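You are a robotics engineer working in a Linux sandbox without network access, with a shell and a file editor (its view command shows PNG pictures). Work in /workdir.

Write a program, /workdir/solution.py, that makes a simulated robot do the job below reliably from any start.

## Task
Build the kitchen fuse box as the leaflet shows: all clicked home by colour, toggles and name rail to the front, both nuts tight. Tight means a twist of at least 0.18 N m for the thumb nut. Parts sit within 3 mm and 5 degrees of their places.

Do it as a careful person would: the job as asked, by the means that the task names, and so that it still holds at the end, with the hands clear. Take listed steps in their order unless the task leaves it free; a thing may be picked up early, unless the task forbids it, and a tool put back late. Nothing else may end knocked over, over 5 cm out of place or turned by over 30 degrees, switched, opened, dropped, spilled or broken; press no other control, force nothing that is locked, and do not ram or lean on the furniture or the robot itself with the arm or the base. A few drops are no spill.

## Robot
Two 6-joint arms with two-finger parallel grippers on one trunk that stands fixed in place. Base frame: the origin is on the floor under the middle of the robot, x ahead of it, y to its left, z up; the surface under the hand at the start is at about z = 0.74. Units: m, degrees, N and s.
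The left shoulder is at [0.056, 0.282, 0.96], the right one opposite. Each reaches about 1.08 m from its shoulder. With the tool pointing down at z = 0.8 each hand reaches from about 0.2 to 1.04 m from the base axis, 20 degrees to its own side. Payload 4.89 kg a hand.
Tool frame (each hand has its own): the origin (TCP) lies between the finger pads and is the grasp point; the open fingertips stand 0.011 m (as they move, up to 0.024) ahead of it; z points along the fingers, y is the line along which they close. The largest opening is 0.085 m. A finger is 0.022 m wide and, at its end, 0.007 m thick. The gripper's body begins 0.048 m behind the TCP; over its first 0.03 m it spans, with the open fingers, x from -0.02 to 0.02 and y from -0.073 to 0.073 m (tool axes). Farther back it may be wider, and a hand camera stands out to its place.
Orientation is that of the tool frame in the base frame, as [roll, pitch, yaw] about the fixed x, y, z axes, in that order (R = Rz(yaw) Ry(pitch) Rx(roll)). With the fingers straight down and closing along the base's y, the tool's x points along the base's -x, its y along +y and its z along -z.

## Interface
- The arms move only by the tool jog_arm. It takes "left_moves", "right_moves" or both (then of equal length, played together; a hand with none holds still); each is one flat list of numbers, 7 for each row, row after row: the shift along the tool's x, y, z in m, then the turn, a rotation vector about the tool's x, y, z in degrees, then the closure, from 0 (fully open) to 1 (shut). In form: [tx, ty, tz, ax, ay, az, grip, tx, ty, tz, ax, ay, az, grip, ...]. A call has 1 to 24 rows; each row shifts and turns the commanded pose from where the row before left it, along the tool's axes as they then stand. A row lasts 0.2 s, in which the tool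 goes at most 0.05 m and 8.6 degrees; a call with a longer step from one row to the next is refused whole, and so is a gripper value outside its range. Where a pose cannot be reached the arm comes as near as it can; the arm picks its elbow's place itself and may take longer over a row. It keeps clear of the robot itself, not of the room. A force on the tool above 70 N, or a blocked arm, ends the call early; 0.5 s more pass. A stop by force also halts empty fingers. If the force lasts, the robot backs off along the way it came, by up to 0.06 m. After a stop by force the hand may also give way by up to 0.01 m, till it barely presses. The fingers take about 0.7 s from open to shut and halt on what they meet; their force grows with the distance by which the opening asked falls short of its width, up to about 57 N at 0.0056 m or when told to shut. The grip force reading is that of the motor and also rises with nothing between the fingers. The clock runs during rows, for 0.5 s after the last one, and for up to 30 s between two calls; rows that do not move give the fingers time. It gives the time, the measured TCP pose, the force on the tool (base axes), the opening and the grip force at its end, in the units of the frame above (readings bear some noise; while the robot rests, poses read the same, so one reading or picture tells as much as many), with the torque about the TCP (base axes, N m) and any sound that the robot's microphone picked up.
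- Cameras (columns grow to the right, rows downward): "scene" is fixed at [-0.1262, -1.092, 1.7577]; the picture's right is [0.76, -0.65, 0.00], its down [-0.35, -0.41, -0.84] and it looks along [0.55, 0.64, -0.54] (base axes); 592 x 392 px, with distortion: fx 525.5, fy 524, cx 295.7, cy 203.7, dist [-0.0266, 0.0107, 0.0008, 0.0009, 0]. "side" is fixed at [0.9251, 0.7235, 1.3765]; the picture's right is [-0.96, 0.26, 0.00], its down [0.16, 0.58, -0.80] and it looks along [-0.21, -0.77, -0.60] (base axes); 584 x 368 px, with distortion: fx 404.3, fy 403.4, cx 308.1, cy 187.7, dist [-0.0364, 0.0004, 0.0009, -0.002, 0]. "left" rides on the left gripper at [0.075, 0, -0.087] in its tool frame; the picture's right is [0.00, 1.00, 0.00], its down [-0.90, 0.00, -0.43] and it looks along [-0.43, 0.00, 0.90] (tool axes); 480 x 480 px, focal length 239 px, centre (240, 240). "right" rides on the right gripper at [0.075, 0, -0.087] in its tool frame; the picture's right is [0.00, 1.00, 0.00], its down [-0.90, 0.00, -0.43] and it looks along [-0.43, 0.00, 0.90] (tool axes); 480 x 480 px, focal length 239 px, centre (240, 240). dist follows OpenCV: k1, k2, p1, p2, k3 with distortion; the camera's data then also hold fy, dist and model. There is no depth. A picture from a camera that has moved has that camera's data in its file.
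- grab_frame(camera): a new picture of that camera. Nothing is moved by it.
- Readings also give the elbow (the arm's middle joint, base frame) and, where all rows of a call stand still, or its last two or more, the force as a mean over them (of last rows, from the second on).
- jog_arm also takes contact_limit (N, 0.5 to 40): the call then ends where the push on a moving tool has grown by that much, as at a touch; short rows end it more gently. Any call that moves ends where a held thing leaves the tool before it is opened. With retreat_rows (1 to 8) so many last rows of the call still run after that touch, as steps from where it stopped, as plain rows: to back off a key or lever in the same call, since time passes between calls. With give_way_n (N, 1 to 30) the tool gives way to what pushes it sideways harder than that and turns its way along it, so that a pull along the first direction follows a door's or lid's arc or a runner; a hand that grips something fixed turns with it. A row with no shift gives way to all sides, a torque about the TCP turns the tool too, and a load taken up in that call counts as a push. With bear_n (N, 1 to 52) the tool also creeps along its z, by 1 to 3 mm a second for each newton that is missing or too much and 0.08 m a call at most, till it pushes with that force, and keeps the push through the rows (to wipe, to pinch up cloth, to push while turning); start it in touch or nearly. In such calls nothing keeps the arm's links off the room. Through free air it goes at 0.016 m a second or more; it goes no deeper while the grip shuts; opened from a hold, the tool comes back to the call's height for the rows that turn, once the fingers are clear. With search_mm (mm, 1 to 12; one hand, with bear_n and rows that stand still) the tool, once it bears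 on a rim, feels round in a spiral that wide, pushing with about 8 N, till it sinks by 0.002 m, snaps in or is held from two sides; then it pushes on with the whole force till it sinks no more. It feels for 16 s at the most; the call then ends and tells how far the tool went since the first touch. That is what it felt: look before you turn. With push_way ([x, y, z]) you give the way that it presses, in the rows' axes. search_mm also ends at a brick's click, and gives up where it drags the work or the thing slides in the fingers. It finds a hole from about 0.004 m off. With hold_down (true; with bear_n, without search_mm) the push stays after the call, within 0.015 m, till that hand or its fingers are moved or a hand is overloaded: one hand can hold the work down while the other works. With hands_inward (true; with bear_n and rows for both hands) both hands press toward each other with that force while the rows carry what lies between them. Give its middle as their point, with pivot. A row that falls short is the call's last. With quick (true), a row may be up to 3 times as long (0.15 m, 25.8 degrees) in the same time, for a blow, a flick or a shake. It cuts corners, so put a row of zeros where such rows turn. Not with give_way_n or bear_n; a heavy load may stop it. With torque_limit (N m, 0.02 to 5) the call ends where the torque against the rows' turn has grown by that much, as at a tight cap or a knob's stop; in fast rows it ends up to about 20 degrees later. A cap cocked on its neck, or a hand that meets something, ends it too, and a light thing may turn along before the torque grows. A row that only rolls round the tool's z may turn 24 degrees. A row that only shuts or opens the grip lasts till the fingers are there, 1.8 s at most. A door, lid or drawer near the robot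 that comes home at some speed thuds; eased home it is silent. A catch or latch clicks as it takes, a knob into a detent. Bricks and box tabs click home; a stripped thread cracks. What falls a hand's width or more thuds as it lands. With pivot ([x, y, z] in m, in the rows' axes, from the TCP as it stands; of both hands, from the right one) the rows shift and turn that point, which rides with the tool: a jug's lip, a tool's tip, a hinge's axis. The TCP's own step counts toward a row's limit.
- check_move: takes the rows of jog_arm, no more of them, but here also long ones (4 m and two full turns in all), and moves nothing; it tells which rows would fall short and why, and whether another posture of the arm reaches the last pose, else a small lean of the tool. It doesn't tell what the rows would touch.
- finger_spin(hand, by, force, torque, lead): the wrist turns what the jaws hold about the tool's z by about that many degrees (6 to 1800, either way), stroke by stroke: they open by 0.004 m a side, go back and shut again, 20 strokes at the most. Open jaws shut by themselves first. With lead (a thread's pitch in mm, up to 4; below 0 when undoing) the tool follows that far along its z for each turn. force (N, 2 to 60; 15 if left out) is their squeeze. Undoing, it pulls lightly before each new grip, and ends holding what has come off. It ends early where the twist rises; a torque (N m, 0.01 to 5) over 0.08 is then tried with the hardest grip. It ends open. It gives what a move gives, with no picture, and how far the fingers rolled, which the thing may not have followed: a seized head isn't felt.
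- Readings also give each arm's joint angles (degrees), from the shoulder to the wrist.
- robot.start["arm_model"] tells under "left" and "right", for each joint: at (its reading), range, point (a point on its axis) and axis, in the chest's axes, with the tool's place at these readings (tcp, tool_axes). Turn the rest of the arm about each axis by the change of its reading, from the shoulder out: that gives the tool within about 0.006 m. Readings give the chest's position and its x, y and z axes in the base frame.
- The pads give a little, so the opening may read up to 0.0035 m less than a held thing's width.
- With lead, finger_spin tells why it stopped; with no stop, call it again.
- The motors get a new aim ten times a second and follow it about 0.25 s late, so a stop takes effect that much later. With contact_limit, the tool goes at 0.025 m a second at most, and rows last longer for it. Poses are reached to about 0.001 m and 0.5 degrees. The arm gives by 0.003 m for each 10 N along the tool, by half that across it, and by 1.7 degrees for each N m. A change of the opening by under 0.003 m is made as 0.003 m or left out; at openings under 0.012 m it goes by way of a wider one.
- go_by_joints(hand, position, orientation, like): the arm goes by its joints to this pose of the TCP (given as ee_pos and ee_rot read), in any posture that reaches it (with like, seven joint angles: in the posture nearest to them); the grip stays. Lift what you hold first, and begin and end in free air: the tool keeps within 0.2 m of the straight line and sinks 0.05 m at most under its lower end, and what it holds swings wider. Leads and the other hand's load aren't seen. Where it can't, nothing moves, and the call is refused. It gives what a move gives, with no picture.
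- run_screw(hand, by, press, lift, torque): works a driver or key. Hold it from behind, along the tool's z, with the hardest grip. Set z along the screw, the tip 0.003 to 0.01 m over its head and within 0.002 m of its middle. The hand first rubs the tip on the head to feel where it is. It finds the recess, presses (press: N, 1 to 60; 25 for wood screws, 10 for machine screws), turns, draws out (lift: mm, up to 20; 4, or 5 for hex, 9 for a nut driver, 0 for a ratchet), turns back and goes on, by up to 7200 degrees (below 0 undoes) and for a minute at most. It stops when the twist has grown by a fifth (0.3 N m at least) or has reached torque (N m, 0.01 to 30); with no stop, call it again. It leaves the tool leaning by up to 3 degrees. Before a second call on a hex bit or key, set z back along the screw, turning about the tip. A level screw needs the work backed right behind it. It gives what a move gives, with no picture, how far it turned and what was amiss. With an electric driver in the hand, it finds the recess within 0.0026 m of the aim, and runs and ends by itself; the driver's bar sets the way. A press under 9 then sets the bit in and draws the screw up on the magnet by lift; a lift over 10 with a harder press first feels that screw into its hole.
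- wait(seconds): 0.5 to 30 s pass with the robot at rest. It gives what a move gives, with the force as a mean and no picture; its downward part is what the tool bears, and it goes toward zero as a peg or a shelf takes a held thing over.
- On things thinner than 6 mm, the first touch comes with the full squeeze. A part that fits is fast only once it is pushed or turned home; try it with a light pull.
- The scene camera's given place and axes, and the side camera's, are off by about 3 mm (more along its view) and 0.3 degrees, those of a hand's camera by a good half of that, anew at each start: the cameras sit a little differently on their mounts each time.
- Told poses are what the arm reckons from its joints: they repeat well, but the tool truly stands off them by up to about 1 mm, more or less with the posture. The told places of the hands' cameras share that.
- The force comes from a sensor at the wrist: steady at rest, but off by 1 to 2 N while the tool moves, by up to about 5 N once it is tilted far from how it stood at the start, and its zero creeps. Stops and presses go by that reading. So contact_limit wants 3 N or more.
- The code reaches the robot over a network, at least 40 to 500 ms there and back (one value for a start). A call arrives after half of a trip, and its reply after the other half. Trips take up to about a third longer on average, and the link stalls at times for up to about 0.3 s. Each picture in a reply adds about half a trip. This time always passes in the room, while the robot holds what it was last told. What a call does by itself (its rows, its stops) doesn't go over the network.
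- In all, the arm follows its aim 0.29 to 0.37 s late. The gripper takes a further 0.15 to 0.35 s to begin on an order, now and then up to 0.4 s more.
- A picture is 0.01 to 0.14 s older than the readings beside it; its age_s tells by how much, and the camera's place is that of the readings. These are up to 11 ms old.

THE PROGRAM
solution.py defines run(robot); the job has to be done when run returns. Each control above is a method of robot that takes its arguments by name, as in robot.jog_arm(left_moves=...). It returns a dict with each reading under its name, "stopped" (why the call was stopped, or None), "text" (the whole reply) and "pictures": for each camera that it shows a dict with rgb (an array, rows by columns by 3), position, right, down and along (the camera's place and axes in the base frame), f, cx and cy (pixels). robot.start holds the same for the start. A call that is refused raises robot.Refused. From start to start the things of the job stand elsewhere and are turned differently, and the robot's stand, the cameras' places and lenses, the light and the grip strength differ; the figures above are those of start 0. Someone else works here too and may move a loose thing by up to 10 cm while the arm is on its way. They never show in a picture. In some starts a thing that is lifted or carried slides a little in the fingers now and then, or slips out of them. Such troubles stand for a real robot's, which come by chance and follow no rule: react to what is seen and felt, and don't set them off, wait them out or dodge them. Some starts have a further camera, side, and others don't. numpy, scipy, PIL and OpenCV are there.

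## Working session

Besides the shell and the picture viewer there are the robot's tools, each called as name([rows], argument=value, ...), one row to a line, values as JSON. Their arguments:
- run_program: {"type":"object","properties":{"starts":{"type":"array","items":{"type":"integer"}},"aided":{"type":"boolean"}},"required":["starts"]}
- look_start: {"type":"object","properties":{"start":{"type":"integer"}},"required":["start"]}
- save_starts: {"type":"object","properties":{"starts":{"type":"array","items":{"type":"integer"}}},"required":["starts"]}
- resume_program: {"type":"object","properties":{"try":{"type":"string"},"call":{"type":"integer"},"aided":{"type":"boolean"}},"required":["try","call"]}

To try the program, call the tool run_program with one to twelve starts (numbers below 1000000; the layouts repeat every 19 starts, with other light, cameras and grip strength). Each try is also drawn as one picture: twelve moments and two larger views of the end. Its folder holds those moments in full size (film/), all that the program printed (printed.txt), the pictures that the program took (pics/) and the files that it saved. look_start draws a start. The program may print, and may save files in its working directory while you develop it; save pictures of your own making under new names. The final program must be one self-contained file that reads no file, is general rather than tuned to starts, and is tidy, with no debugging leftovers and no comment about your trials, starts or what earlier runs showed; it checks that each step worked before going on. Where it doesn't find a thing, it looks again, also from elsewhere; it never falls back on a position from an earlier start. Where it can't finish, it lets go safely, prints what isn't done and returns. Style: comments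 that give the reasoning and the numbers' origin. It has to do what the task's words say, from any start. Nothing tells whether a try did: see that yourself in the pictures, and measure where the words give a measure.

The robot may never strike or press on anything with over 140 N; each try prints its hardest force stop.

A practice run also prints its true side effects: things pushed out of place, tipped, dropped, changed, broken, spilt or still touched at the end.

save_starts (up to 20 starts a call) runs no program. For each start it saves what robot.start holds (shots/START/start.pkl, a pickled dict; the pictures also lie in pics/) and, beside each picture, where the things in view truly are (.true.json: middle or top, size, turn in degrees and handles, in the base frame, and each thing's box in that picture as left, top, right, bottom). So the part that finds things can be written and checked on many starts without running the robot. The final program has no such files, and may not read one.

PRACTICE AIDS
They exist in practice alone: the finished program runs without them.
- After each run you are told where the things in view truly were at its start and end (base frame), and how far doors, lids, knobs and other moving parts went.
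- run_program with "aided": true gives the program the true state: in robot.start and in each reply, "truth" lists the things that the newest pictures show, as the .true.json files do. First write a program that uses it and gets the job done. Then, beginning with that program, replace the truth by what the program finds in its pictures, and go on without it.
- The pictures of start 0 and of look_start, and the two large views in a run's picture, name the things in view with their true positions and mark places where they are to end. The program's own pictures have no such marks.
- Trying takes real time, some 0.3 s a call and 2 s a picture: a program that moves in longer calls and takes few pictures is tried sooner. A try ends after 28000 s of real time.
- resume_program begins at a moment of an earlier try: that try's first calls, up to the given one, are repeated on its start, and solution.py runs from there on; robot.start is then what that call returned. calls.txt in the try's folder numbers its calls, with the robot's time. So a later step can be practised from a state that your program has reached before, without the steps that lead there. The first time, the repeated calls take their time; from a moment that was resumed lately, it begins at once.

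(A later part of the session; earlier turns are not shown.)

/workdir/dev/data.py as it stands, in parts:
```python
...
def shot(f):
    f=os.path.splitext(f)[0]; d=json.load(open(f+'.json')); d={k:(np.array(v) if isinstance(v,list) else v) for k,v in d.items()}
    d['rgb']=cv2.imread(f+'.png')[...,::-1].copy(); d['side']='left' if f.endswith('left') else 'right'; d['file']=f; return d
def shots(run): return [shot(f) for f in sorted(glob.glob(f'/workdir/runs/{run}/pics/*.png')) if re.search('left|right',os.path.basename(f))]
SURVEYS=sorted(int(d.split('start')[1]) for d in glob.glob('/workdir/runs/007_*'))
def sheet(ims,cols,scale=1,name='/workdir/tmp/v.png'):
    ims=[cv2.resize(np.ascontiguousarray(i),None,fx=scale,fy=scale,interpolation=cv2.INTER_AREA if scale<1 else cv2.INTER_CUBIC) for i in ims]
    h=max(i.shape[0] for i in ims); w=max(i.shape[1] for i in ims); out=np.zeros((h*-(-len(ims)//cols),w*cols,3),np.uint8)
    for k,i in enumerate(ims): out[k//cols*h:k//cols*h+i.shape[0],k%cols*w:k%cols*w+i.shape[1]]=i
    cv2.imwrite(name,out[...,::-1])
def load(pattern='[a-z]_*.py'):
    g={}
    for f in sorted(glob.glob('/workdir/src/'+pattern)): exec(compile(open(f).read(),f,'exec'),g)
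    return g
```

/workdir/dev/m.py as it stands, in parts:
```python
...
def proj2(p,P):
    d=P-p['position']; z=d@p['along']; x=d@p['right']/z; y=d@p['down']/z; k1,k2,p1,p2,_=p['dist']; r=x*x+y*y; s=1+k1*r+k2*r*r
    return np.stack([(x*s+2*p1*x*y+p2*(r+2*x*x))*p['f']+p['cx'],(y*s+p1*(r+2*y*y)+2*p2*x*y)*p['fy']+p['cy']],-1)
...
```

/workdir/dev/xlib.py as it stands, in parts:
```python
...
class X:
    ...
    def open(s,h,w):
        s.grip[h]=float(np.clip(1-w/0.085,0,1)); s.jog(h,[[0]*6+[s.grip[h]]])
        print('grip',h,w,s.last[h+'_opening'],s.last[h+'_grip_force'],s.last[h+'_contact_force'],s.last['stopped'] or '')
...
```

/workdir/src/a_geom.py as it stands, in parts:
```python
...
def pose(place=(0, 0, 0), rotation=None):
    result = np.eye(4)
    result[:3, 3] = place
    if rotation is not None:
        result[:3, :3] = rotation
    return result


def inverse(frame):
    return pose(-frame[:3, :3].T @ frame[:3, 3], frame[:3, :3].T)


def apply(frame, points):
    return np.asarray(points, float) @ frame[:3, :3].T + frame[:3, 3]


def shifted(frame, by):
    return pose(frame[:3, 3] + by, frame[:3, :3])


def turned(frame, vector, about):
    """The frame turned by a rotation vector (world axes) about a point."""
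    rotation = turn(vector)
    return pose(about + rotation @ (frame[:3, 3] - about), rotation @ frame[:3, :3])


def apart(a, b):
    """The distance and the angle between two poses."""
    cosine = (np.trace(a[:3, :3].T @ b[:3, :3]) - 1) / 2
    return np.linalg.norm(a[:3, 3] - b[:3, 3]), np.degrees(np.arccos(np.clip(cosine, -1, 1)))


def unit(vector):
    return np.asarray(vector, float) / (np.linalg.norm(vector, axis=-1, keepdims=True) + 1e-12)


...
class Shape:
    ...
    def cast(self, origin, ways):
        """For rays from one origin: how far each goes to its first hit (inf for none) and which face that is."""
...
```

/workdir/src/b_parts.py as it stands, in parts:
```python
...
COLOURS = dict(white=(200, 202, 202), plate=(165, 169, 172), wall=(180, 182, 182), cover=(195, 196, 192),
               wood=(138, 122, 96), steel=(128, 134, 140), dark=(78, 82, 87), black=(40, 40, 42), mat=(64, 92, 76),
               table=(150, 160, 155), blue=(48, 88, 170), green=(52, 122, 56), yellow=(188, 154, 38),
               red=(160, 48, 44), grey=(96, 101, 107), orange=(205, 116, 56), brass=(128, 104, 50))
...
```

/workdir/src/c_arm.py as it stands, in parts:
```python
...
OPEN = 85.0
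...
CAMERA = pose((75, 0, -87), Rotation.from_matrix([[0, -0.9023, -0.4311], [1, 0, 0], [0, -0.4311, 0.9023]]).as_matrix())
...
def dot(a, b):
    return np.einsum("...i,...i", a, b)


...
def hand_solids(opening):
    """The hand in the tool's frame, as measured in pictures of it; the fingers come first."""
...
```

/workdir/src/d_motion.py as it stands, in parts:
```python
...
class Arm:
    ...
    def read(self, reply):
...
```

View /workdir/tmp/v.png

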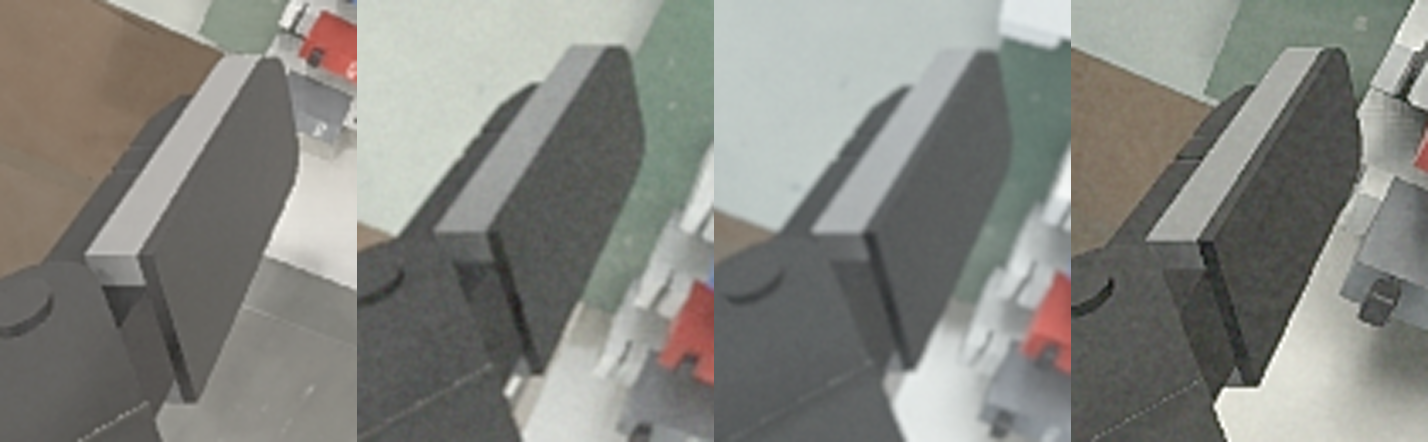

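```bash
cd /workdir; cat > src/e_vision.py <<'E'


# ---------------------------------------------------------------------------------------------------- seeing
# Things are found in two stages: templates of their view from above are run over the picture, then each good
# match is fitted by its edges and judged by how well its edges and colours agree with the picture.

def tint(rgb):
    """Log brightness and two log colour ratios, which do not change with the amount of light."""
    log = np.log(np.maximum(rgb, 0) + 8)
    return np.stack([log.mean(-1), log[..., 0] - log[..., 1], log[..., 2] - log[..., 1]], -1)


def likeness(seen, expected):
    """From 0 to 1, how like an expected tint a seen one is. Shade and glare change hue least and brightness most."""
    size = np.linalg.norm(expected[..., 1:], axis=-1)
    way, change = unit(expected[..., 1:] + 1e-6), seen - expected
    along = (change[..., 1] * way[..., 0] + change[..., 2] * way[..., 1]) / (0.11 + 0.3 * size)
    across = (change[..., 1] * way[..., 1] - change[..., 2] * way[..., 0]) / (0.11 + 0.1 * size)
    return np.exp(-0.5 * (along ** 2 + across ** 2 + (change[..., 0] / 0.42) ** 2))


def trace(scene, origin, ways):
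    """For rays into a scene of (shape, pose): the distance, colour and normal at the first hit, and whose it is."""
    depth, owner = np.full(len(ways), 1e5), np.full(len(ways), -1)
    colour, normal = np.tile(np.array(COLOURS["table"], float), (len(ways), 1)), np.zeros((len(ways), 3))
    for i, (shape, frame) in enumerate(scene):
        start, local = apply(inverse(frame), origin), ways @ frame[:3, :3]
        middle = shape.middle - start
        near = np.flatnonzero(middle @ middle - (local @ middle) ** 2 < shape.radius ** 2)
        if len(near):
            reach, face = shape.cast(start, local[near])
            first = reach < depth[near]
            near, face = near[first], face[first]
            depth[near], owner[near] = reach[first], i
            colour[near], normal[near] = shape.colours[shape.solid_of[face]], shape.normals[face] @ frame[:3, :3].T
    return depth, colour, normal, owner


def shaded(colour, normal):
    """The light comes from above: upright faces show about three quarters as bright."""
    return colour * (0.75 + 0.25 * np.maximum(normal[:, 2:], 0))


class Picture:
    """A hand camera's picture, evened out for light, with the camera's pose and the part that the hand leaves free."""

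    def __init__(self, shot, mount, opening):
        axes = Rotation.from_matrix(np.stack([shot["right"], shot["down"], shot["along"]], 1)).as_matrix()
        self.tool = pose(np.multiply(shot["position"], 1000), axes) @ inverse(CAMERA)
        self.camera = self.tool @ mount
        self.eye = self.camera[:3, 3]
        self.focal, self.centre = shot["f"], np.array([shot["cx"], shot["cy"]]) - 0.5
        self.free = np.ones(shot["rgb"].shape[:2], np.uint8)
        for corners, _ in hand_solids(opening)[:9]:
            cv2.fillConvexPoly(self.free, cv2.convexHull(self.project(apply(self.tool, corners)).astype(np.int32)), 0)
        self.free = cv2.erode(self.free, np.ones((5, 5), np.uint8), borderValue=0)
        # Table, plate, cover and paper are all light grey, and some of them fill a part of every picture.
        rgb = shot["rgb"].astype(np.float32)
        samples = cv2.blur(rgb, (3, 3))[::4, ::4][self.free[::4, ::4] > 0]
        tints = tint(samples)
        pale = np.linalg.norm(tints[:, 1:], axis=1) < 0.3
        pale &= tints[:, 0] > np.percentile(tints[:, 0], 95) - 0.5
        self.rgb = rgb * (np.float32((176, 180, 178)) / np.median(samples[pale] if pale.any() else samples, axis=0))
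        self.smooth = cv2.GaussianBlur(self.rgb, (0, 0), 0.8)

    def project(self, points):
        local = apply(inverse(self.camera), points)
        return self.focal * local[:, :2] / np.maximum(local[:, 2:], 5) + self.centre

    def rays(self, pixels):
        return unit(np.c_[(pixels - self.centre) / self.focal, np.ones(len(pixels))]) @ self.camera[:3, :3].T

    def shows(self, pixels):
        column, row = np.clip(np.round(pixels), 0, np.subtract(self.free.shape[::-1], 1)).astype(int).T
        return self.free[row, column] > 0

    @staticmethod
    def sample(image, pixels):
        pixels = pixels.astype(np.float32)
        return cv2.remap(image, pixels[..., 0], pixels[..., 1], cv2.INTER_CUBIC, borderMode=cv2.BORDER_REPLICATE)

    def crossings(self, points, ways):
        """For points on edges: their pixels, the edges' normals in the picture, and pixels per mm across the edge."""
        pixels = self.project(points)
        along = unit(self.project(points + 0.5 * ways) - pixels)
        normals = np.c_[-along[:, 1], along[:, 0]]
        gain = np.stack([dot(self.project(points + 0.1 * axis) - pixels, normals) for axis in np.eye(3)], 1) / 0.1
        return pixels, normals, gain

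    def steps(self, pixels, normals, contrast, reach):
        """Looks across each edge for steps in colour: where they are, to a fraction of a pixel, and how clear (0 to 1).

        Where a strong contrast is expected, only steps that go the expected way count.
        """
        offsets = np.arange(-reach - 1.5, reach + 1.6, 0.5)
        along = normals[:, ::-1] * (1, -1)
        line = pixels[:, None] + offsets[:, None] * normals[:, None]
        colours = sum(self.sample(self.rgb, line + side * along[:, None]) for side in (-1.5, -0.5, 0.5, 1.5)) / 4
        change = colours[:, 4:] - colours[:, :-4] + colours[:, 3:-1] - colours[:, 1:-3]
        strong = np.linalg.norm(contrast, axis=1, keepdims=True) > 0.45
        slope = np.where(strong, dot(change, unit(contrast)[:, None]), np.linalg.norm(change, axis=2))
        before, peak, after = slope[:, :-2], slope[:, 1:-1], slope[:, 2:]
        place = offsets[3:-3] + 0.25 * np.clip((before - after) / np.minimum(before - 2 * peak + after, -1e-6), -1, 1)
        level = colours[:, 3:-3].mean(2) + 25
        return place, np.where((peak >= before) & (peak > after), np.clip((peak / level - 0.07) / 0.3, 0, 1), 0)


def find_mount(shot):
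    """The camera's place on the hand, from the light strips on the sides of the open fingers; None if unclear.

    Each strip lies between the dark pad and the dark finger, so its inner and rear edges show on any background.
    """
    inner = [((STRIP[0], side * STRIP[1], z), side * Z) for side in (-1, 1) for z in np.arange(STRIP[2] + 2, 4, 2)]
    rear = [((STRIP[0], side * y, STRIP[2]), -side * Y * side) for side in (-1, 1) for y in STRIP[1] + np.arange(1.5, 4.6, 0.5)]
    points, ways = (np.array(column, float) for column in zip(*inner + rear))
    inward = np.array([np.sign(p[1]) * Y for p, _ in inner] + [Z] * len(rear))
    picture, mount = Picture(shot, CAMERA, OPEN), CAMERA
    for reach in (12, 4, 2):
        picture.camera = picture.tool @ mount
        pixels, normals, gain = picture.crossings(apply(picture.tool, points), ways @ picture.tool[:3, :3].T)
        gain = gain @ picture.tool[:3, :3]
        place, clearness = picture.steps(pixels, normals, np.sign(dot(gain, inward))[:, None] * np.ones(3), reach)
        best = (clearness * np.exp(-0.5 * (place / reach) ** 2)).argmax(1)
        misses, weights = place[np.arange(len(best)), best], clearness.max(1)
        shift = np.zeros(3)
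        for tolerance in (8, 3, 1, 0.5):
            trust = np.sqrt(weights / (1 + ((misses + gain @ shift) / tolerance) ** 2))
            shift = np.linalg.lstsq(-gain * trust[:, None], misses * trust, rcond=None)[0]
        mount = shifted(mount, shift)
    good = (np.abs(misses + gain @ shift) < 0.7) & (weights > 0.2)
    return mount if min(good[:len(inner)].mean(), good[len(inner):].mean()) > 0.7 and apart(mount, CAMERA)[0] < 8 else None


STRIP = (11.0, 43.8, -26.5)  # in the tool's frame: a strip's face, its inner edge and its rear end


def outline(picture, shape, frame, scene):
    """The edge points of a shape that should show in the picture, with the contrast expected across each."""
    points, ways = apply(frame, shape.edge_points), shape.edge_ways @ frame[:3, :3].T
    distance = np.linalg.norm(points - picture.eye, axis=1)
    chosen = np.flatnonzero(picture.shows(picture.project(points)) & (np.abs(dot(ways, points - picture.eye)) < 0.93 * distance))
    chosen = chosen[::len(chosen) // 700 + 1]
    pixels, normals, _ = picture.crossings(points[chosen], ways[chosen])
    sides = np.vstack([pixels + offset * normals for offset in (-0.25, 0.25, -1.5, 1.5)])
    depth, colour, normal, _ = trace([(shape, frame)] + scene, picture.eye, picture.rays(sides))
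    depth, colour = depth.reshape(4, -1), np.log(shaded(colour, normal) + 8).reshape(4, -1, 3)
    normal = normal.reshape(4, -1, 3)
    contrast = colour[1] - colour[0]
    real = (np.abs(contrast).max(1) > 0.02) | (dot(normal[0], normal[1]) < 0.85) | (np.abs(depth[0] - depth[1]) > 4)
    alone = (np.abs(colour[2:] - colour[:2]).max((0, 2)) < np.maximum(0.1, 0.4 * np.abs(contrast).max(1)))
    keep = (np.abs(depth[:2].min(0) - distance[chosen]) < 0.012 * distance[chosen]) & real & alone
    return chosen[keep], contrast[keep]


def fit(picture, shape, frame, scene, spread, reach=5, axes=np.eye(3)):
    """Moves a shape till its edges lie on those in the picture.

    spread: how far the given pose may be off, along and about the axes. reach: the same in pixels.
    """
    moved = np.zeros(6)
    for stage, span in enumerate((reach, 3, 2)):
        if stage < 2:
            chosen, contrast = outline(picture, shape, frame, scene)
        if len(chosen) < 12:
            break
        points, middle = apply(frame, shape.edge_points[chosen]), apply(frame, shape.middle)
        pixels, normals, gain = picture.crossings(points, shape.edge_ways[chosen] @ frame[:3, :3].T)
        place, clearness = picture.steps(pixels, normals, contrast, span)
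        clearness *= np.clip(np.linalg.norm(contrast, axis=1, keepdims=True) / 0.6, 0.3, 1)
        effect = np.c_[gain @ axes, np.radians(np.cross(points - middle, gain) @ axes)]
        expected, each = np.zeros(len(chosen)), np.arange(len(chosen))
        if stage == 0:
            # First the one shift in the picture that meets most steps, so that parallel edges are not mixed up.
            shifts = np.array(list(itertools.product(np.arange(-span, span + 0.1), repeat=2)))
            met = cv2.dilate(clearness.astype(np.float32), np.ones((1, 5)))
            index = np.clip(np.round(2 * (normals @ shifts.T + span)), 0, met.shape[1] - 1).astype(int)
            votes = met[each[:, None], index].mean(0) * (1 - 0.08 * (shifts ** 2).sum(1) / span ** 2)
            expected = normals @ shifts[votes.argmax()]
        for tolerance in ((2.5, 2, 1.5, 1), (1.5, 1, 0.7), (0.7, 0.5))[stage]:
            trust = clearness / (1 + ((place - expected[:, None]) / tolerance) ** 2) ** 2
            best = trust.argmax(1)
            # An edge is good to about 0.4 pixels, and neighbours err alike: no more than 60 count as independent.
            weights = trust[each, best] * min(1, 60 / len(chosen)) / 0.4 ** 2
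            change = np.linalg.solve(effect.T * weights @ effect + np.diag(np.power(spread, -2.0)),
                                     effect.T @ (weights * place[each, best]) - moved / np.square(spread))
            expected = effect @ change
        moved += change
        frame = shifted(turned(frame, axes @ change[3:], middle), axes @ change[:3])
    return frame


def agreement(picture, shape, frame, scene):
    """How well the picture bears out a pose, from 0 to 1, and which share of the shape it shows."""
    corners = picture.project(apply(frame, shape.corners))
    low, high = np.maximum(corners.min(0), -200), np.minimum(corners.max(0), 700)
    chosen, contrast = outline(picture, shape, frame, scene)
    if len(chosen) < 12:
        return 0.0, 0.0
    grid = np.stack(np.meshgrid(*np.linspace(low, high, 34).T), -1).reshape(-1, 2)
    depth, colour, normal, owner = trace([(shape, frame)], picture.eye, picture.rays(grid))
    own = np.flatnonzero(owner == 0)
    seen = own[picture.shows(grid[own]) & (trace(scene, picture.eye, picture.rays(grid[own]))[0] > depth[own] - 1)]
    if len(seen) < 12:
        return 0.0, 0.0
    # Each material has its say, so that a toggle or a brass strip on the wrong side tells.
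    alike = likeness(tint(picture.sample(picture.smooth, grid[seen][None])[0]), tint(shaded(colour[seen], normal[seen])))
    _, material, counts = np.unique(colour[seen] @ (1, 1e3, 1e6), return_inverse=True, return_counts=True)
    colours = np.exp(np.average(np.log(0.05 + np.bincount(material, alike) / counts), weights=np.sqrt(counts)))
    pixels, normals, _ = picture.crossings(apply(frame, shape.edge_points[chosen]), shape.edge_ways[chosen] @ frame[:3, :3].T)
    place, clearness = picture.steps(pixels, normals, contrast, 2)
    edges = np.average((np.minimum(1, 2 * clearness) * np.exp(-0.5 * (place / 0.8) ** 2)).max(1),
                       weights=np.clip(np.linalg.norm(contrast, axis=1) / 0.6, 0.15, 1))
    agreement.last = edges, colours
    return edges * np.sqrt(colours), len(seen) / len(own)
E
cd dev; cat > v1.py <<'E'
from data import *
import time
globals().update(load('[a-e]_*.py')); np.set_printoptions(precision=2,suppress=True,linewidth=170)
for s in SURVEYS:
    S=shots(f'007_start{s}')
    for side in('left','right'):
        M=[find_mount(p) for p in S if p['side']==side]; ok=np.array([m[:3,3]-CAMERA[:3,3] for m in M if m is not None])
        print(s,side,len(ok),len(M),ok.mean(0) if len(ok) else '',ok.std(0) if len(ok) else '')
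m=np.load('mount.npy'); print(m)
for f in sorted(glob.glob('../runs/004_start2/*.pkl')):
    p=pickle.load(open(f,'rb')); M=find_mount(p); print(os.path.basename(f)[:-4],None if M is None else CAMERA[:3,:3].T@(M[:3,3]-CAMERA[:3,3]),end='; ')
E
python3 v1.py
```

```text
19 left 1 1 [-1.44 -0.84 -0.43] [0. 0. 0.]
19 right 9 9 [-1.37 -0.79  2.67] [0.53 0.36 0.52]
20 left 3 3 [-0.24 -1.02  1.85] [0.55 0.37 0.5 ]
20 right 7 7 [ 0.05 -0.27  1.25] [0.   0.01 0.01]
23 left 1 1 [-0.57  0.82 -0.07] [0. 0. 0.]
23 right 9 9 [0.42 0.98 1.65] [0.37 0.25 0.34]
24 left 2 3 [-2.41 -1.81  0.55] [0.56 0.37 0.54]
24 right 7 7 [-1.54  1.05 -0.47] [0.52 0.35 0.51]
25 left 1 1 [ 0.92 -0.67 -3.2 ] [0. 0. 0.]
25 right 9 9 [-1.12  0.31  0.1 ] [0.01 0.01 0.02]
26 left 3 3 [ 0.04 -0.51  1.8 ] [0.01 0.01 0.01]
26 right 7 7 [0.06 0.11 0.51] [0.56 0.38 0.53]
27 left 1 1 [-0.97 -0.31  0.18] [0. 0. 0.]
27 right 9 9 [ 0.39  0.74 -1.75] [0.01 0.01 0.02]
28 left 1 1 [-0.6   0.74  1.84] [0. 0. 0.]
28 right 9 9 [-0.27 -0.18 -0.48] [0.01 0.01 0.01]
30 left 1 1 [-0.83  1.21  1.11] [0. 0. 0.]
30 right 9 9 [-0.21  0.19 -0.86] [0.01 0.01 0.01]
33 left 0 1  
33 right 9 9 [-2.01 -0.21  0.98] [0.53 0.37 0.51]
35 left 1 1 [ 0.1  -1.44 -0.98] [0. 0. 0.]
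35 right 9 9 [-0.24 -0.41 -0.08] [0.01 0.01 0.01]
36 left 3 3 [ 0.16 -1.09  1.7 ] [0.   0.01 0.03]
36 right 7 7 [-0.93  0.14  0.3 ] [0.83 0.29 0.82]
[[-1.32  0.56 -2.33  0.14 -0.02 -0.02]
 [ 0.71 -0.39  2.45 -0.05  0.02  0.03]]
bar0 [-1.08  0.66 -2.49]; bar1 [-1.08  0.63 -2.44]; bar2 [-1.09  0.66 -2.46]; bar3 [-1.07  0.68 -2.56]; base0 [-1.08  0.67 -2.51]; base1 [-1.08  0.66 -2.45]; base2 [-1.07  0.67 -2.49]; base3 [-1.08  0.67 -2.51]; base4 [-1.08  0.68 -2.55]; base5 [-1.07  0.69 -2.56]; base6 [-1.07  0.68 -2.55]; base7 [-1.07  0.68 -2.56]; bus0 [0.53 0.34 1.52]; bus1 [0.53 0.35 1.49]; bus2 [0.51 0.34 1.55]; bus3 [0.51 0.37 1.47]; bus4 [0.52 0.36 1.46]; bus5 [0.53 0.35 1.49]; cab0 [-1.07  0.69 -2.55]; cab1 [-1.09  0.66 -2.48]; cab2 [-1.08  0.65 -2.48]; cov0 [0.53 0.38 1.45]; cov1 [0.53 0.38 1.38]; cov2 [0.53 0.34 1.52]; cov3 [0.51 0.37 1.45]; cov4 [0.52 0.35 1.54]; hold0 [-1.07  0.7  -2.55]; leaf0 [-1.07  0.69 -2.52]; leaf1 [-1.07  0.67 -2.46]; rcd0 [-1.09  0.66 -2.48]; rcd2 [-1.07  0.68 -2.52]; rcd3 [-1.06  0.7  -2.56]; rcd5 [-1.06  0.69 -2.55]; 
```

```bash
cd /workdir; python3 - <<'E'
s=open('src/e_vision.py').read()
s=s.replace("np.clip((peak / level - 0.07) / 0.3, 0, 1), 0)","np.maximum(peak / level - 0.07, 0) / 0.3, 0)")
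s=s.replace("and how clear (0 to 1).","and how clear (1 is plain).")
s=s.replace("misses, weights = place[np.arange(len(best)), best], clearness.max(1)","misses, weights = place[np.arange(len(best)), best], np.minimum(clearness.max(1), 1)")
s=s.replace("""        clearness *= np.clip(np.linalg.norm(contrast, axis=1, keepdims=True) / 0.6, 0.3, 1)""","""        clearness = np.tanh(clearness) * np.clip(np.linalg.norm(contrast, axis=1, keepdims=True) / 0.6, 0.3, 1)""")
s=s.replace("best = (clearness * np.exp(-0.5 * (place / reach) ** 2)).argmax(1)","best = clearness.argmax(1)")
s=s.replace("for reach in (12, 4, 2):","for reach in (12, 6, 2):")
s=s.replace("-side * Y * side)","Y)").replace("z), side * Z)","z), Z)")
open('src/e_vision.py','w').write(s)
E
cd dev; python3 v1.py | head -24
```

```text
19 left 0 1  
19 right 5 9 [-2.12 -1.3   3.4 ] [0.   0.01 0.01]
20 left 2 3 [-0.62 -1.27  2.22] [0. 0. 0.]
20 right 7 7 [ 0.05 -0.27  1.25] [0.   0.01 0.01]
23 left 0 1  
23 right 9 9 [0.29 1.07 1.76] [0.01 0.01 0.01]
24 left 3 3 [-2.96 -2.2   1.08] [0.   0.01 0.03]
24 right 7 7 [-1.86  1.27 -0.14] [0.   0.01 0.01]
25 left 1 1 [ 0.92 -0.67 -3.21] [0. 0. 0.]
25 right 7 9 [-1.12  0.31  0.1 ] [0.01 0.01 0.02]
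26 left 3 3 [ 0.04 -0.51  1.8 ] [0.01 0.01 0.01]
26 right 6 7 [-0.58  0.56  1.13] [0.01 0.01 0.02]
27 left 0 1  
27 right 9 9 [ 0.39  0.74 -1.75] [0.01 0.01 0.02]
28 left 0 1  
28 right 9 9 [-0.27 -0.18 -0.48] [0.01 0.01 0.01]
30 left 0 1  
30 right 9 9 [-0.21  0.19 -0.86] [0.01 0.01 0.01]
33 left 0 1  
33 right 7 9 [-2.76  0.32  1.71] [0.   0.01 0.01]
35 left 1 1 [ 0.09 -1.44 -0.98] [0. 0. 0.]
35 right 9 9 [-0.24 -0.41 -0.08] [0.01 0.01 0.01]
36 left 3 3 [ 0.16 -1.09  1.7 ] [0.   0.01 0.03]
36 right 6 7 [-2.71  0.23  2.02] [0.   0.   0.01]
```

```bash
cd /workdir; python3 - <<'E'
s=open('src/e_vision.py').read()
a=s.index('def find_mount'); b=s.index('def outline')
s=s[:a]+'''def most_met(clearness, effects, reach):
    """Of several trial moves, given by how far each shifts every edge, how well each lands the edges on steps."""
    met = cv2.dilate(clearness.astype(np.float32), np.ones((1, 5)))
    index = np.clip(np.round(2 * (effects + reach)), 0, met.shape[1] - 1).astype(int)
    return met[np.arange(len(met))[:, None], index].mean(0)


def find_mount(shot):
    """The camera's place on the hand, from the light strips on the sides of the open fingers; None if unclear.

    Each strip lies between a dark pad and a dark finger, so three of its edges show on any background.
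    """
    inner, outer, rear = 43.8, 50.0, -26.5
    marks = [((11, side * y, z), Z, side * np.sign(47 - y) * Y) for side in (-1, 1) for y in (inner, outer) for z in range(-24, -6, 2)]
    marks += [((11, side * y, rear), Y, Z) for side in (-1, 1) for y in np.linspace(inner + 1.5, outer - 1.5, 9)]
    points, ways, inward = np.array(marks, float).transpose(1, 0, 2)
    picture, mount = Picture(shot, CAMERA, OPEN), CAMERA
    for reach in (16, 2):
        picture.camera = picture.tool @ mount
        pixels, normals, gain = picture.crossings(apply(picture.tool, points), ways @ picture.tool[:3, :3].T)
        gain = gain @ picture.tool[:3, :3]
        place, clearness = picture.steps(pixels, normals, np.sign(dot(gain, inward))[:, None] * np.ones(3), reach)
        trials = np.array(list(itertools.product(np.linspace(-0.3, 0.3, 21) * reach, repeat=3)))
        shift = trials[most_met(np.tanh(clearness / 2), -gain @ trials.T, reach).argmax()] * (reach > 2)
        for tolerance in (2, 1, 0.5):
            trust = np.tanh(clearness) / (1 + ((place + (gain @ shift)[:, None]) / tolerance) ** 2) ** 2
            misses, weights = place[np.arange(len(place)), trust.argmax(1)], np.sqrt(trust.max(1))
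            shift = np.linalg.lstsq(-gain * weights[:, None], misses * weights, rcond=None)[0]
        mount = shifted(mount, shift)
    find_mount.last = (misses + gain @ shift).reshape(6, -1).mean(1), weights.reshape(6, -1).mean(1)
    return mount if weights.reshape(6, -1).mean(1).min() > 0.3 else None


'''+s[b:]
s=s.replace('''            met = cv2.dilate(clearness.astype(np.float32), np.ones((1, 5)))
            index = np.clip(np.round(2 * (normals @ shifts.T + span)), 0, met.shape[1] - 1).astype(int)
            votes = met[each[:, None], index].mean(0) * (1 - 0.08 * (shifts ** 2).sum(1) / span ** 2)
''','''            votes = most_met(clearness, normals @ shifts.T, span) * (1 - 0.08 * (shifts ** 2).sum(1) / span ** 2)
''')
open('src/e_vision.py','w').write(s)
s=open('dev/v1.py').read()
s=s.replace("ok.std(0) if len(ok) else '')","ok.std(0) if len(ok) else '',*find_mount.last)")
open('dev/v1.py','w').write(s)
E
cd dev; python3 v1.py | cut -c1-400
```

```text
19 left 0 1   [-0.11  2.23  0.   -2.26 -0.23  0.2 ] [0.38 0.08 0.98 0.02 0.82 0.85]
19 right 0 9   [-0.    1.98 -1.01  0.2  -0.3   0.38] [0.87 0.06 0.26 0.59 0.7  0.66]
20 left 0 3   [ 1.21 -0.17 -1.29  0.08  0.08 -0.08] [0.21 0.56 0.18 0.7  0.97 0.97]
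20 right 0 7   [ 0.5  -0.85 -1.4   0.07  0.1  -0.1 ] [0.4  0.3  0.16 0.7  0.95 0.96]
23 left 0 1   [-2.08  0.01  0.16 -0.   -0.13  0.55] [0.06 0.9  0.03 0.98 0.87 0.38]
23 right 0 9   [-0.01  2.2  -1.03  0.19  0.28 -0.3 ] [0.89 0.06 0.25 0.61 0.76 0.75]
24 left 0 3   [-0.03  2.01 -1.47  0.06  0.07 -0.07] [0.66 0.08 0.13 0.73 0.97 0.98]
24 right 0 7   [ 0.65 -0.02  0.04 -1.92  0.37 -0.55] [0.1  0.97 0.78 0.08 0.6  0.51]
25 left 0 1   [-0.02  1.98  2.05 -0.02  0.08 -0.1 ] [0.83 0.07 0.07 0.88 0.96 0.91]
25 right 0 9   [-0.1   2.06  0.01 -2.15 -0.13  0.13] [0.44 0.09 0.94 0.04 0.94 0.94]
26 left 0 3   [ 0.32 -1.09  1.89 -0.15 -0.15  0.14] [0.48 0.25 0.1  0.42 0.91 0.92]
26 right 0 7   [-0.04  1.83 -1.45  0.17  0.22 -0.21] [0.71 0.1  0.16 0.49 0.84 0.84]
27 left 0 1   [-0.06  1.9   0.6   0.   -0.36  0.37] [0.59 0.1  0.07 0.99 0.66 0.65]
27 right 0 9   [ 1.62 -0.08  1.11 -0.68 -0.6   0.5 ] [0.13 0.64 0.22 0.28 0.43 0.49]
28 left 0 1   [-1.55 -0.23  1.68  0.13 -0.43  0.11] [0.1  0.8  0.17 0.74 0.36 0.46]
28 right 0 9   [-2.19  0.02 -0.57  0.76  0.42 -0.59] [0.04 0.93 0.39 0.34 0.54 0.46]
30 left 0 1   [-1.09 -0.05  0.13 -0.54 -0.14 -0.24] [0.14 0.6  0.4  0.29 0.66 0.32]
30 right 0 9   [-2.11  0.01  0.03 -2.05  0.1  -0.1 ] [0.05 0.96 0.83 0.07 0.95 0.92]
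33 left 0 1   [-2.   -0.19  0.18 -0.03  0.37 -1.1 ] [0.16 0.78 0.11 0.91 0.55 0.12]
33 right 0 9   [-1.99  0.06  1.57 -0.01 -0.01  0.01] [0.09 0.54 0.05 0.95 1.   1.  ]
35 left 0 1   [-1.78  0.03  1.81 -0.02 -0.08  0.09] [0.09 0.83 0.09 0.85 0.97 0.96]
35 right 0 9   [ 1.1  -0.12  0.08 -1.99  0.13 -0.15] [0.22 0.69 0.48 0.1  0.93 0.91]
36 left 0 3   [ 0.81 -0.58  1.94 -0.16 -0.13  0.13] [0.32 0.39 0.1  0.41 0.93 0.94]
36 right 0 7   [ 0.58 -0.49 -0.01 -1.13 -0.08  0.07] [0.45 0.49 0.99 0.04 0.97 0.97]
[[-1.32  0.56 -2.33  0.14 -0.02 -0.02]
 [ 0.71 -0.39  2.45 -0.05  0.02  0.03]]
bar0 None; bar1 None; bar2 None; bar3 None; base0 None; base1 None; base2 None; base3 None; base4 None; base5 None; base6 None; base7 None; bus0 None; bus1 None; bus2 None; bus3 None; bus4 None; bus5 None; cab0 None; cab1 None; cab2 None; cov0 None; cov1 None; cov2 None; cov3 None; cov4 None; hold0 None; leaf0 None; leaf1 None; rcd0 None; rcd2 None; rcd3 None; rcd5 None; 
```

```bash
cd /workdir; sed -i 's/inner, outer, rear = 43.8, 50.0, -26.5/inner, outer, rear = 43.8, 48.8, -26.5/' src/e_vision.py; cd dev; python3 v1.py | cut -c1-500
```

```text
19 left 1 1 [-1.51 -0.82 -0.39] [0. 0. 0.] [ 0.12 -0.11 -0.09  0.08 -0.22  0.21] [0.94 0.94 0.96 0.96 0.83 0.85]
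19 right 9 9 [-2.19 -1.29  3.45] [0.   0.01 0.01] [ 0.1  -0.09 -0.12  0.11 -0.36  0.38] [0.96 0.96 0.94 0.95 0.65 0.64]
20 left 3 3 [-0.7  -1.28  2.27] [0.01 0.01 0.01] [ 0.11 -0.11 -0.11  0.1   0.08 -0.08] [0.95 0.95 0.95 0.95 0.97 0.97]
20 right 6 7 [-0.01 -0.28  1.31] [0.   0.01 0.01] [ 0.08 -0.07 -0.13  0.12  0.12 -0.12] [0.97 0.97 0.93 0.93 0.95 0.95]
23 left 0 1   [-0.15  0.06 -0.32  0.12  0.44  0.58] [0.84 0.85 0.87 0.89 0.2  0.42]
23 right 9 9 [0.2  1.06 1.82] [0.   0.   0.01] [ 0.11 -0.11 -0.12  0.11  0.26 -0.26] [0.95 0.95 0.94 0.94 0.79 0.79]
24 left 2 3 [-3.11 -2.2   1.23] [0.   0.01 0.01] [ 0.23 -0.21 -0.29  0.25  0.07 -0.07] [0.83 0.85 0.76 0.79 0.98 0.98]
24 right 7 7 [-2.03  1.25 -0.  ] [0.01 0.01 0.02] [ 0.22 -0.19 -0.26  0.22  0.55 -0.42] [0.84 0.87 0.79 0.83 0.48 0.55]
25 left 1 1 [ 0.76 -0.68 -3.06] [0. 0. 0.] [ 0.18 -0.16 -0.17  0.15  0.06 -0.06] [0.88 0.9  0.88 0.91 0.99 0.96]
25 right 7 9 [-1.25  0.32  0.21] [0.01 0.01 0.02] [ 0.21 -0.18 -0.19  0.18 -0.13  0.13] [0.86 0.88 0.87 0.88 0.94 0.94]
26 left 3 3 [-0.07 -0.5   1.88] [0.01 0.   0.01] [ 0.11 -0.1  -0.14  0.13 -0.12  0.12] [0.95 0.96 0.92 0.93 0.94 0.94]
26 right 6 7 [-0.8   0.55  1.32] [0.01 0.01 0.02] [ 0.31 -0.26 -0.31  0.25  0.19 -0.18] [0.73 0.77 0.74 0.78 0.87 0.88]
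27 left 0 1   [-0.04 -0.17 -0.29 -0.09 -2.34  0.27] [0.72 0.77 0.83 0.82 0.02 0.45]
27 right 9 9 [ 0.15  0.77 -1.57] [0.01 0.01 0.03] [ 0.33 -0.27 -0.32  0.29 -0.44  0.63] [0.71 0.76 0.72 0.74 0.51 0.44]
28 left 0 1   [ 0.33 -0.28 -0.32  0.27  0.01 -0.08] [0.7  0.74 0.72 0.76 0.99 0.26]
28 right 9 9 [-0.3  -0.2  -0.48] [0.01 0.01 0.01] [ 0.04 -0.04 -0.07  0.06  0.54 -0.46] [0.98 0.98 0.97 0.98 0.48 0.52]
30 left 0 1   [ 0.2  -0.33 -0.37 -0.15  0.59  0.43] [0.86 0.84 0.83 0.83 0.25 0.28]
30 right 9 9 [-0.34  0.19 -0.75] [0.01 0.01 0.01] [ 0.17 -0.16 -0.17  0.14  0.13 -0.13] [0.89 0.9  0.89 0.92 0.93 0.94]
33 left 0 1   [-0.2   0.16 -0.34  0.12  0.45 -1.2 ] [0.87 0.87 0.83 0.89 0.44 0.07]
33 right 9 9 [-2.88  0.32  1.81] [0.   0.01 0.01] [ 0.19 -0.17 -0.17  0.15 -0.02  0.02] [0.87 0.89 0.89 0.91 1.   1.  ]
35 left 1 1 [-0.12 -1.42 -0.77] [0. 0. 0.] [ 0.3  -0.25 -0.28  0.23 -0.09  0.09] [0.74 0.78 0.78 0.81 0.97 0.96]
35 right 9 9 [-0.33 -0.42  0.38] [0.01 0.   1.06] [ 0.1  -0.1  -0.16  0.15  0.14 -0.15] [0.95 0.95 0.9  0.91 0.92 0.91]
36 left 1 3 [ 0.07 -1.08  1.76] [0. 0. 0.] [ 0.1  -0.09 -0.13  0.12 -0.12  0.12] [0.95 0.96 0.93 0.94 0.95 0.94]
36 right 7 7 [-2.78  0.24  2.09] [0.   0.01 0.02] [ 0.05 -0.03 -0.09  0.08 -0.05  0.05] [0.98 0.98 0.96 0.97 0.99 0.99]
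[[-1.32  0.56 -2.33  0.14 -0.02 -0.02]
 [ 0.71 -0.39  2.45 -0.05  0.02  0.03]]
bar0 [-1.07  0.71 -2.36]; bar1 [-1.07  0.69 -2.32]; bar2 [-1.08  0.71 -2.34]; bar3 [-1.07  0.74 -2.43]; base0 [-1.07  0.72 -2.4 ]; base1 [-1.07  0.71 -2.34]; base2 [-1.07  0.73 -2.38]; base3 [-1.07  0.72 -2.4 ]; base4 [-1.07  0.74 -2.43]; base5 [-1.07  0.74 -2.44]; base6 [-1.07  0.74 -2.43]; base7 [-1.07  0.73 -2.44]; bus0 [0.54 0.4  1.66]; bus1 None; bus2 [0.51 0.41 1.69]; bus3 [0.51 0.44 1.61]; bus4 None; bus5 None; cab0 [-1.06  0.75 -2.43]; cab1 [-1.08  0.71 -2.34]; cab2 [-1.07  0.71 -2.36]; 
```

```bash
cd /workdir/dev; python3 - <<'E'
from data import *
ims=[]
for s,k in((27,0),(33,0),(30,0),(23,0)):
    p=shots(f'007_start{s}')[k]; im=(255*(p['rgb']/255.)**0.6).astype(np.uint8)
    ims.append(cv2.resize(np.hstack([im[262:385,85:172],im[262:385,308:395]]),None,fx=2.05,fy=2.05,interpolation=cv2.INTER_CUBIC))
sheet(ims,4)
E
```

```text
(no output)
```

View /workdir/tmp/v.png

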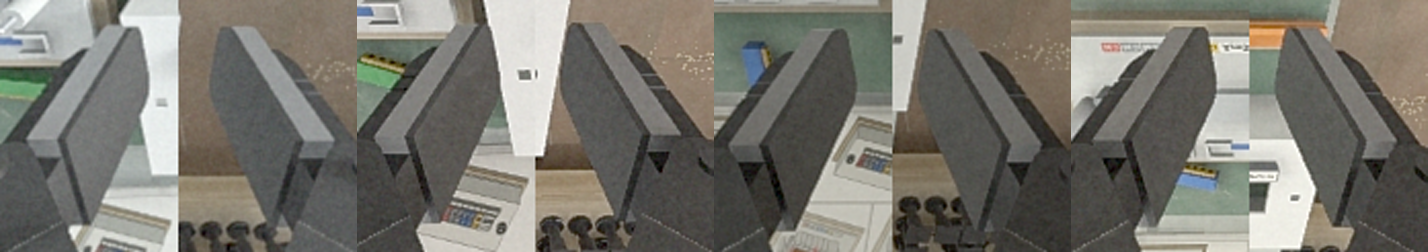

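```bash
cd /workdir; python3 - <<'E'
s=open('src/e_vision.py').read()
s=s.replace('''    Each strip lies between a dark pad and a dark finger, so three of its edges show on any background.
''','''    Each strip lies between a dark pad and a dark finger, so its long edges show on any background. Its rear end
    and the pad's tip show in most lights. A mark is a point, the way of its edge and the way to the lighter side.
''')
s=s.replace('''    points, ways, inward = np.array(marks''','''    marks += [((x, side * OPEN / 2, 11), X, Z) for side in (-1, 1) for x in np.linspace(-6, 6, 9)]
    points, ways, inward = np.array(marks''')
s=s.replace('''    find_mount.last = (misses + gain @ shift).reshape(6, -1).mean(1), weights.reshape(6, -1).mean(1)
    return mount if weights.reshape(6, -1).mean(1).min() > 0.3 else None''','''    find_mount.last = (misses + gain @ shift).reshape(8, -1).mean(1), weights.reshape(8, -1).mean(1)
    return mount if weights[:36].mean() > 0.6 and weights[36:].mean() > 0.4 else None''')
s=s.replace("inner, outer, rear = 43.8, 48.8, -26.5","inner, outer, rear = 43.75, 48.85, -26.5")
open('src/e_vision.py','w').write(s)
E
cd dev; python3 v1.py | cut -c1-300
```

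```text
19 left 1 1 [-1.51 -0.84 -0.4 ] [0. 0. 0.] [-0.03 -0.06 -0.01 -0.05 -0.19  0.24  0.15  0.04] [0.99 0.98 0.99 0.98 0.86 0.82 0.9  0.99]
19 right 9 9 [-2.18 -1.31  3.42] [0.01 0.01 0.02] [-0.04 -0.02 -0.02 -0.01 -0.27  0.47  0.11  0.01] [0.99 0.99 0.99 0.99 0.7  0.59 0.94 0.99]
20 left 3 3 [-0.69 -1.27  2.24] [0.01 0.   0.  ] [-0.   -0.01  0.05  0.06  0.13 -0.03  0.06 -0.24] [1.   0.99 0.98 0.97 0.93 1.   0.97 0.82]
20 right 7 7 [-0.   -0.27  1.28] [0.01 0.01 0.01] [-0.04  0.01  0.    0.04  0.15 -0.08  0.01 -0.08] [0.99 0.99 0.99 0.98 0.92 0.97 0.88 0.96]
23 left 1 1 [-0.65  0.83 -0.04] [0. 0. 0.] [ 0.01 -0.01  0.03 -0.03 -0.2   0.49 -0.    0.  ] [0.99 0.99 0.99 0.99 0.81 0.54 0.99 0.98]
23 right 9 9 [0.21 1.08 1.8 ] [0.01 0.01 0.02] [ 0.03  0.02  0.04  0.06  0.32 -0.19 -0.03 -0.05] [0.99 0.99 0.98 0.96 0.73 0.84 1.   0.7 ]
24 left 3 3 [-3.11 -2.21  1.21] [0.02 0.02 0.01] [ 0.07 -0.14 -0.19  0.14  0.08 -0.06  0.09  0.01] [0.98 0.92 0.87 0.91 0.97 0.99 0.96 0.97]
24 right 7 7 [-2.03  1.29  0.03] [0.   0.01 0.05] [ 0.16 -0.04 -0.05  0.2   0.64 -0.33 -0.14 -0.19] [0.9  0.99 0.98 0.85 0.45 0.59 0.86 0.84]
25 left 1 1 [ 0.76 -0.67 -3.06] [0. 0. 0.] [ 0.08 -0.05 -0.05  0.06  0.06 -0.06 -0.02  0.26] [0.97 0.98 0.97 0.97 0.99 0.96 0.92 0.22]
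25 right 9 9 [-1.23  0.3   0.18] [0.01 0.02 0.02] [ 0.   -0.16 -0.13  0.03 -0.09  0.16  0.34  0.07] [0.99 0.88 0.93 0.98 0.97 0.9  0.7  0.98]
26 left 3 3 [-0.07 -0.51  1.88] [0.01 0.   0.  ] [-0.    0.   -0.04  0.02 -0.13  0.12 -0.    0.02] [1.   1.   0.99 0.99 0.93 0.94 0.99 0.99]
26 right 7 7 [-0.8   0.56  1.32] [0.01 0.01 0.03] [ 0.19 -0.15 -0.21  0.12  0.16 -0.21 -0.03  0.06] [0.87 0.91 0.86 0.93 0.89 0.85 0.95 0.97]
27 left 1 1 [-1.11 -0.3   0.31] [0. 0. 0.] [ 0.09 -0.14 -0.08  0.01 -0.39  0.37  0.05  0.08] [0.96 0.93 0.96 0.99 0.63 0.64 0.98 0.92]
27 right 9 9 [ 0.18  0.7  -1.55] [0.01 0.02 0.1 ] [ 0.11 -0.27 -0.2   0.18 -0.06  0.99  0.2  -2.07] [0.94 0.78 0.87 0.86 0.8  0.28 0.77 0.03]
28 left 1 1 [-0.83  0.76  2.03] [0. 0. 0.] [ 0.28 -0.11 -0.15  0.21 -0.01 -0.41 -0.18 -0.04] [0.77 0.94 0.91 0.86 0.99 0.25 0.83 0.98]
28 right 9 9 [-0.3  -0.16 -0.57] [0.01 0.01 0.01] [ 0.01  0.14  0.12  0.05  0.73 -0.27 -0.18 -0.39] [0.99 0.92 0.9  0.97 0.39 0.64 0.92 0.61]
30 left 1 1 [-0.91  1.21  1.17] [0. 0. 0.] [ 0.   -0.03 -0.    0.03  0.07  0.11  0.05 -0.07] [1.   0.98 0.99 0.98 0.96 0.42 0.98 0.94]
30 right 9 9 [-0.33  0.2  -0.77] [0.01 0.01 0.02] [ 0.09 -0.03  0.    0.09  0.15 -0.1  -0.04 -0.16] [0.97 0.99 0.98 0.96 0.91 0.96 0.98 0.9 ]
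33 left 1 1 [-1.66  1.21 -0.28] [0. 0. 0.] [ 0.05  0.11  0.04  0.05  1.1  -0.11 -0.45 -1.27] [0.95 0.9  0.92 0.91 0.15 0.9  0.65 0.14]
33 right 9 9 [-2.87  0.33  1.8 ] [0.01 0.01 0.02] [ 0.11 -0.03 -0.01  0.08 -0.02  0.02 -0.08 -0.09] [0.95 0.99 0.99 0.97 1.   1.   0.97 0.97]
35 left 1 1 [-0.11 -1.46 -0.78] [0. 0. 0.] [ 0.08 -0.25 -0.25  0.03 -0.1   0.08  0.25  0.67] [0.97 0.79 0.73 0.99 0.93 0.98 0.7  0.4 ]
35 right 9 9 [-0.32 -0.42 -0.02] [0.01 0.01 0.01] [-0.03 -0.03 -0.05  0.06  0.18 -0.11  0.11 -0.03] [0.99 0.98 0.98 0.98 0.89 0.94 0.94 0.99]
36 left 3 3 [ 0.08 -1.1   1.77] [0.01 0.02 0.  ] [-0.03 -0.02 -0.05 -0.02 -0.13  0.11  0.05  0.08] [0.99 0.99 0.98 0.99 0.94 0.95 0.98 0.97]
36 right 7 7 [-2.77  0.23  2.07] [0.01 0.01 0.02] [-0.11  0.02  0.04 -0.02 -0.02  0.1   0.02 -0.07] [0.94 0.98 0.98 0.99 1.   0.96 0.73 0.97]
[[-1.32  0.56 -2.33  0.14 -0.02 -0.02]
 [ 0.71 -0.39  2.45 -0.05  0.02  0.03]]
bar0 [-1.09  0.71 -2.35]; bar1 [-1.08  0.69 -2.34]; bar2 [-1.09  0.72 -2.38]; bar3 [-1.08  0.74 -2.47]; base0 [-1.08  0.74 -2.46]; base1 [-1.08  0.71 -2.37]; base2 [-1.08  0.73 -2.42]; base3 [-1.08  0.72 -2.39]; base4 [-1.08  0.74 -2.44]; base5 [-1.08  0.74 -2.43]; base6 [-1.08  0.74 -2.43]; base7 [
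```

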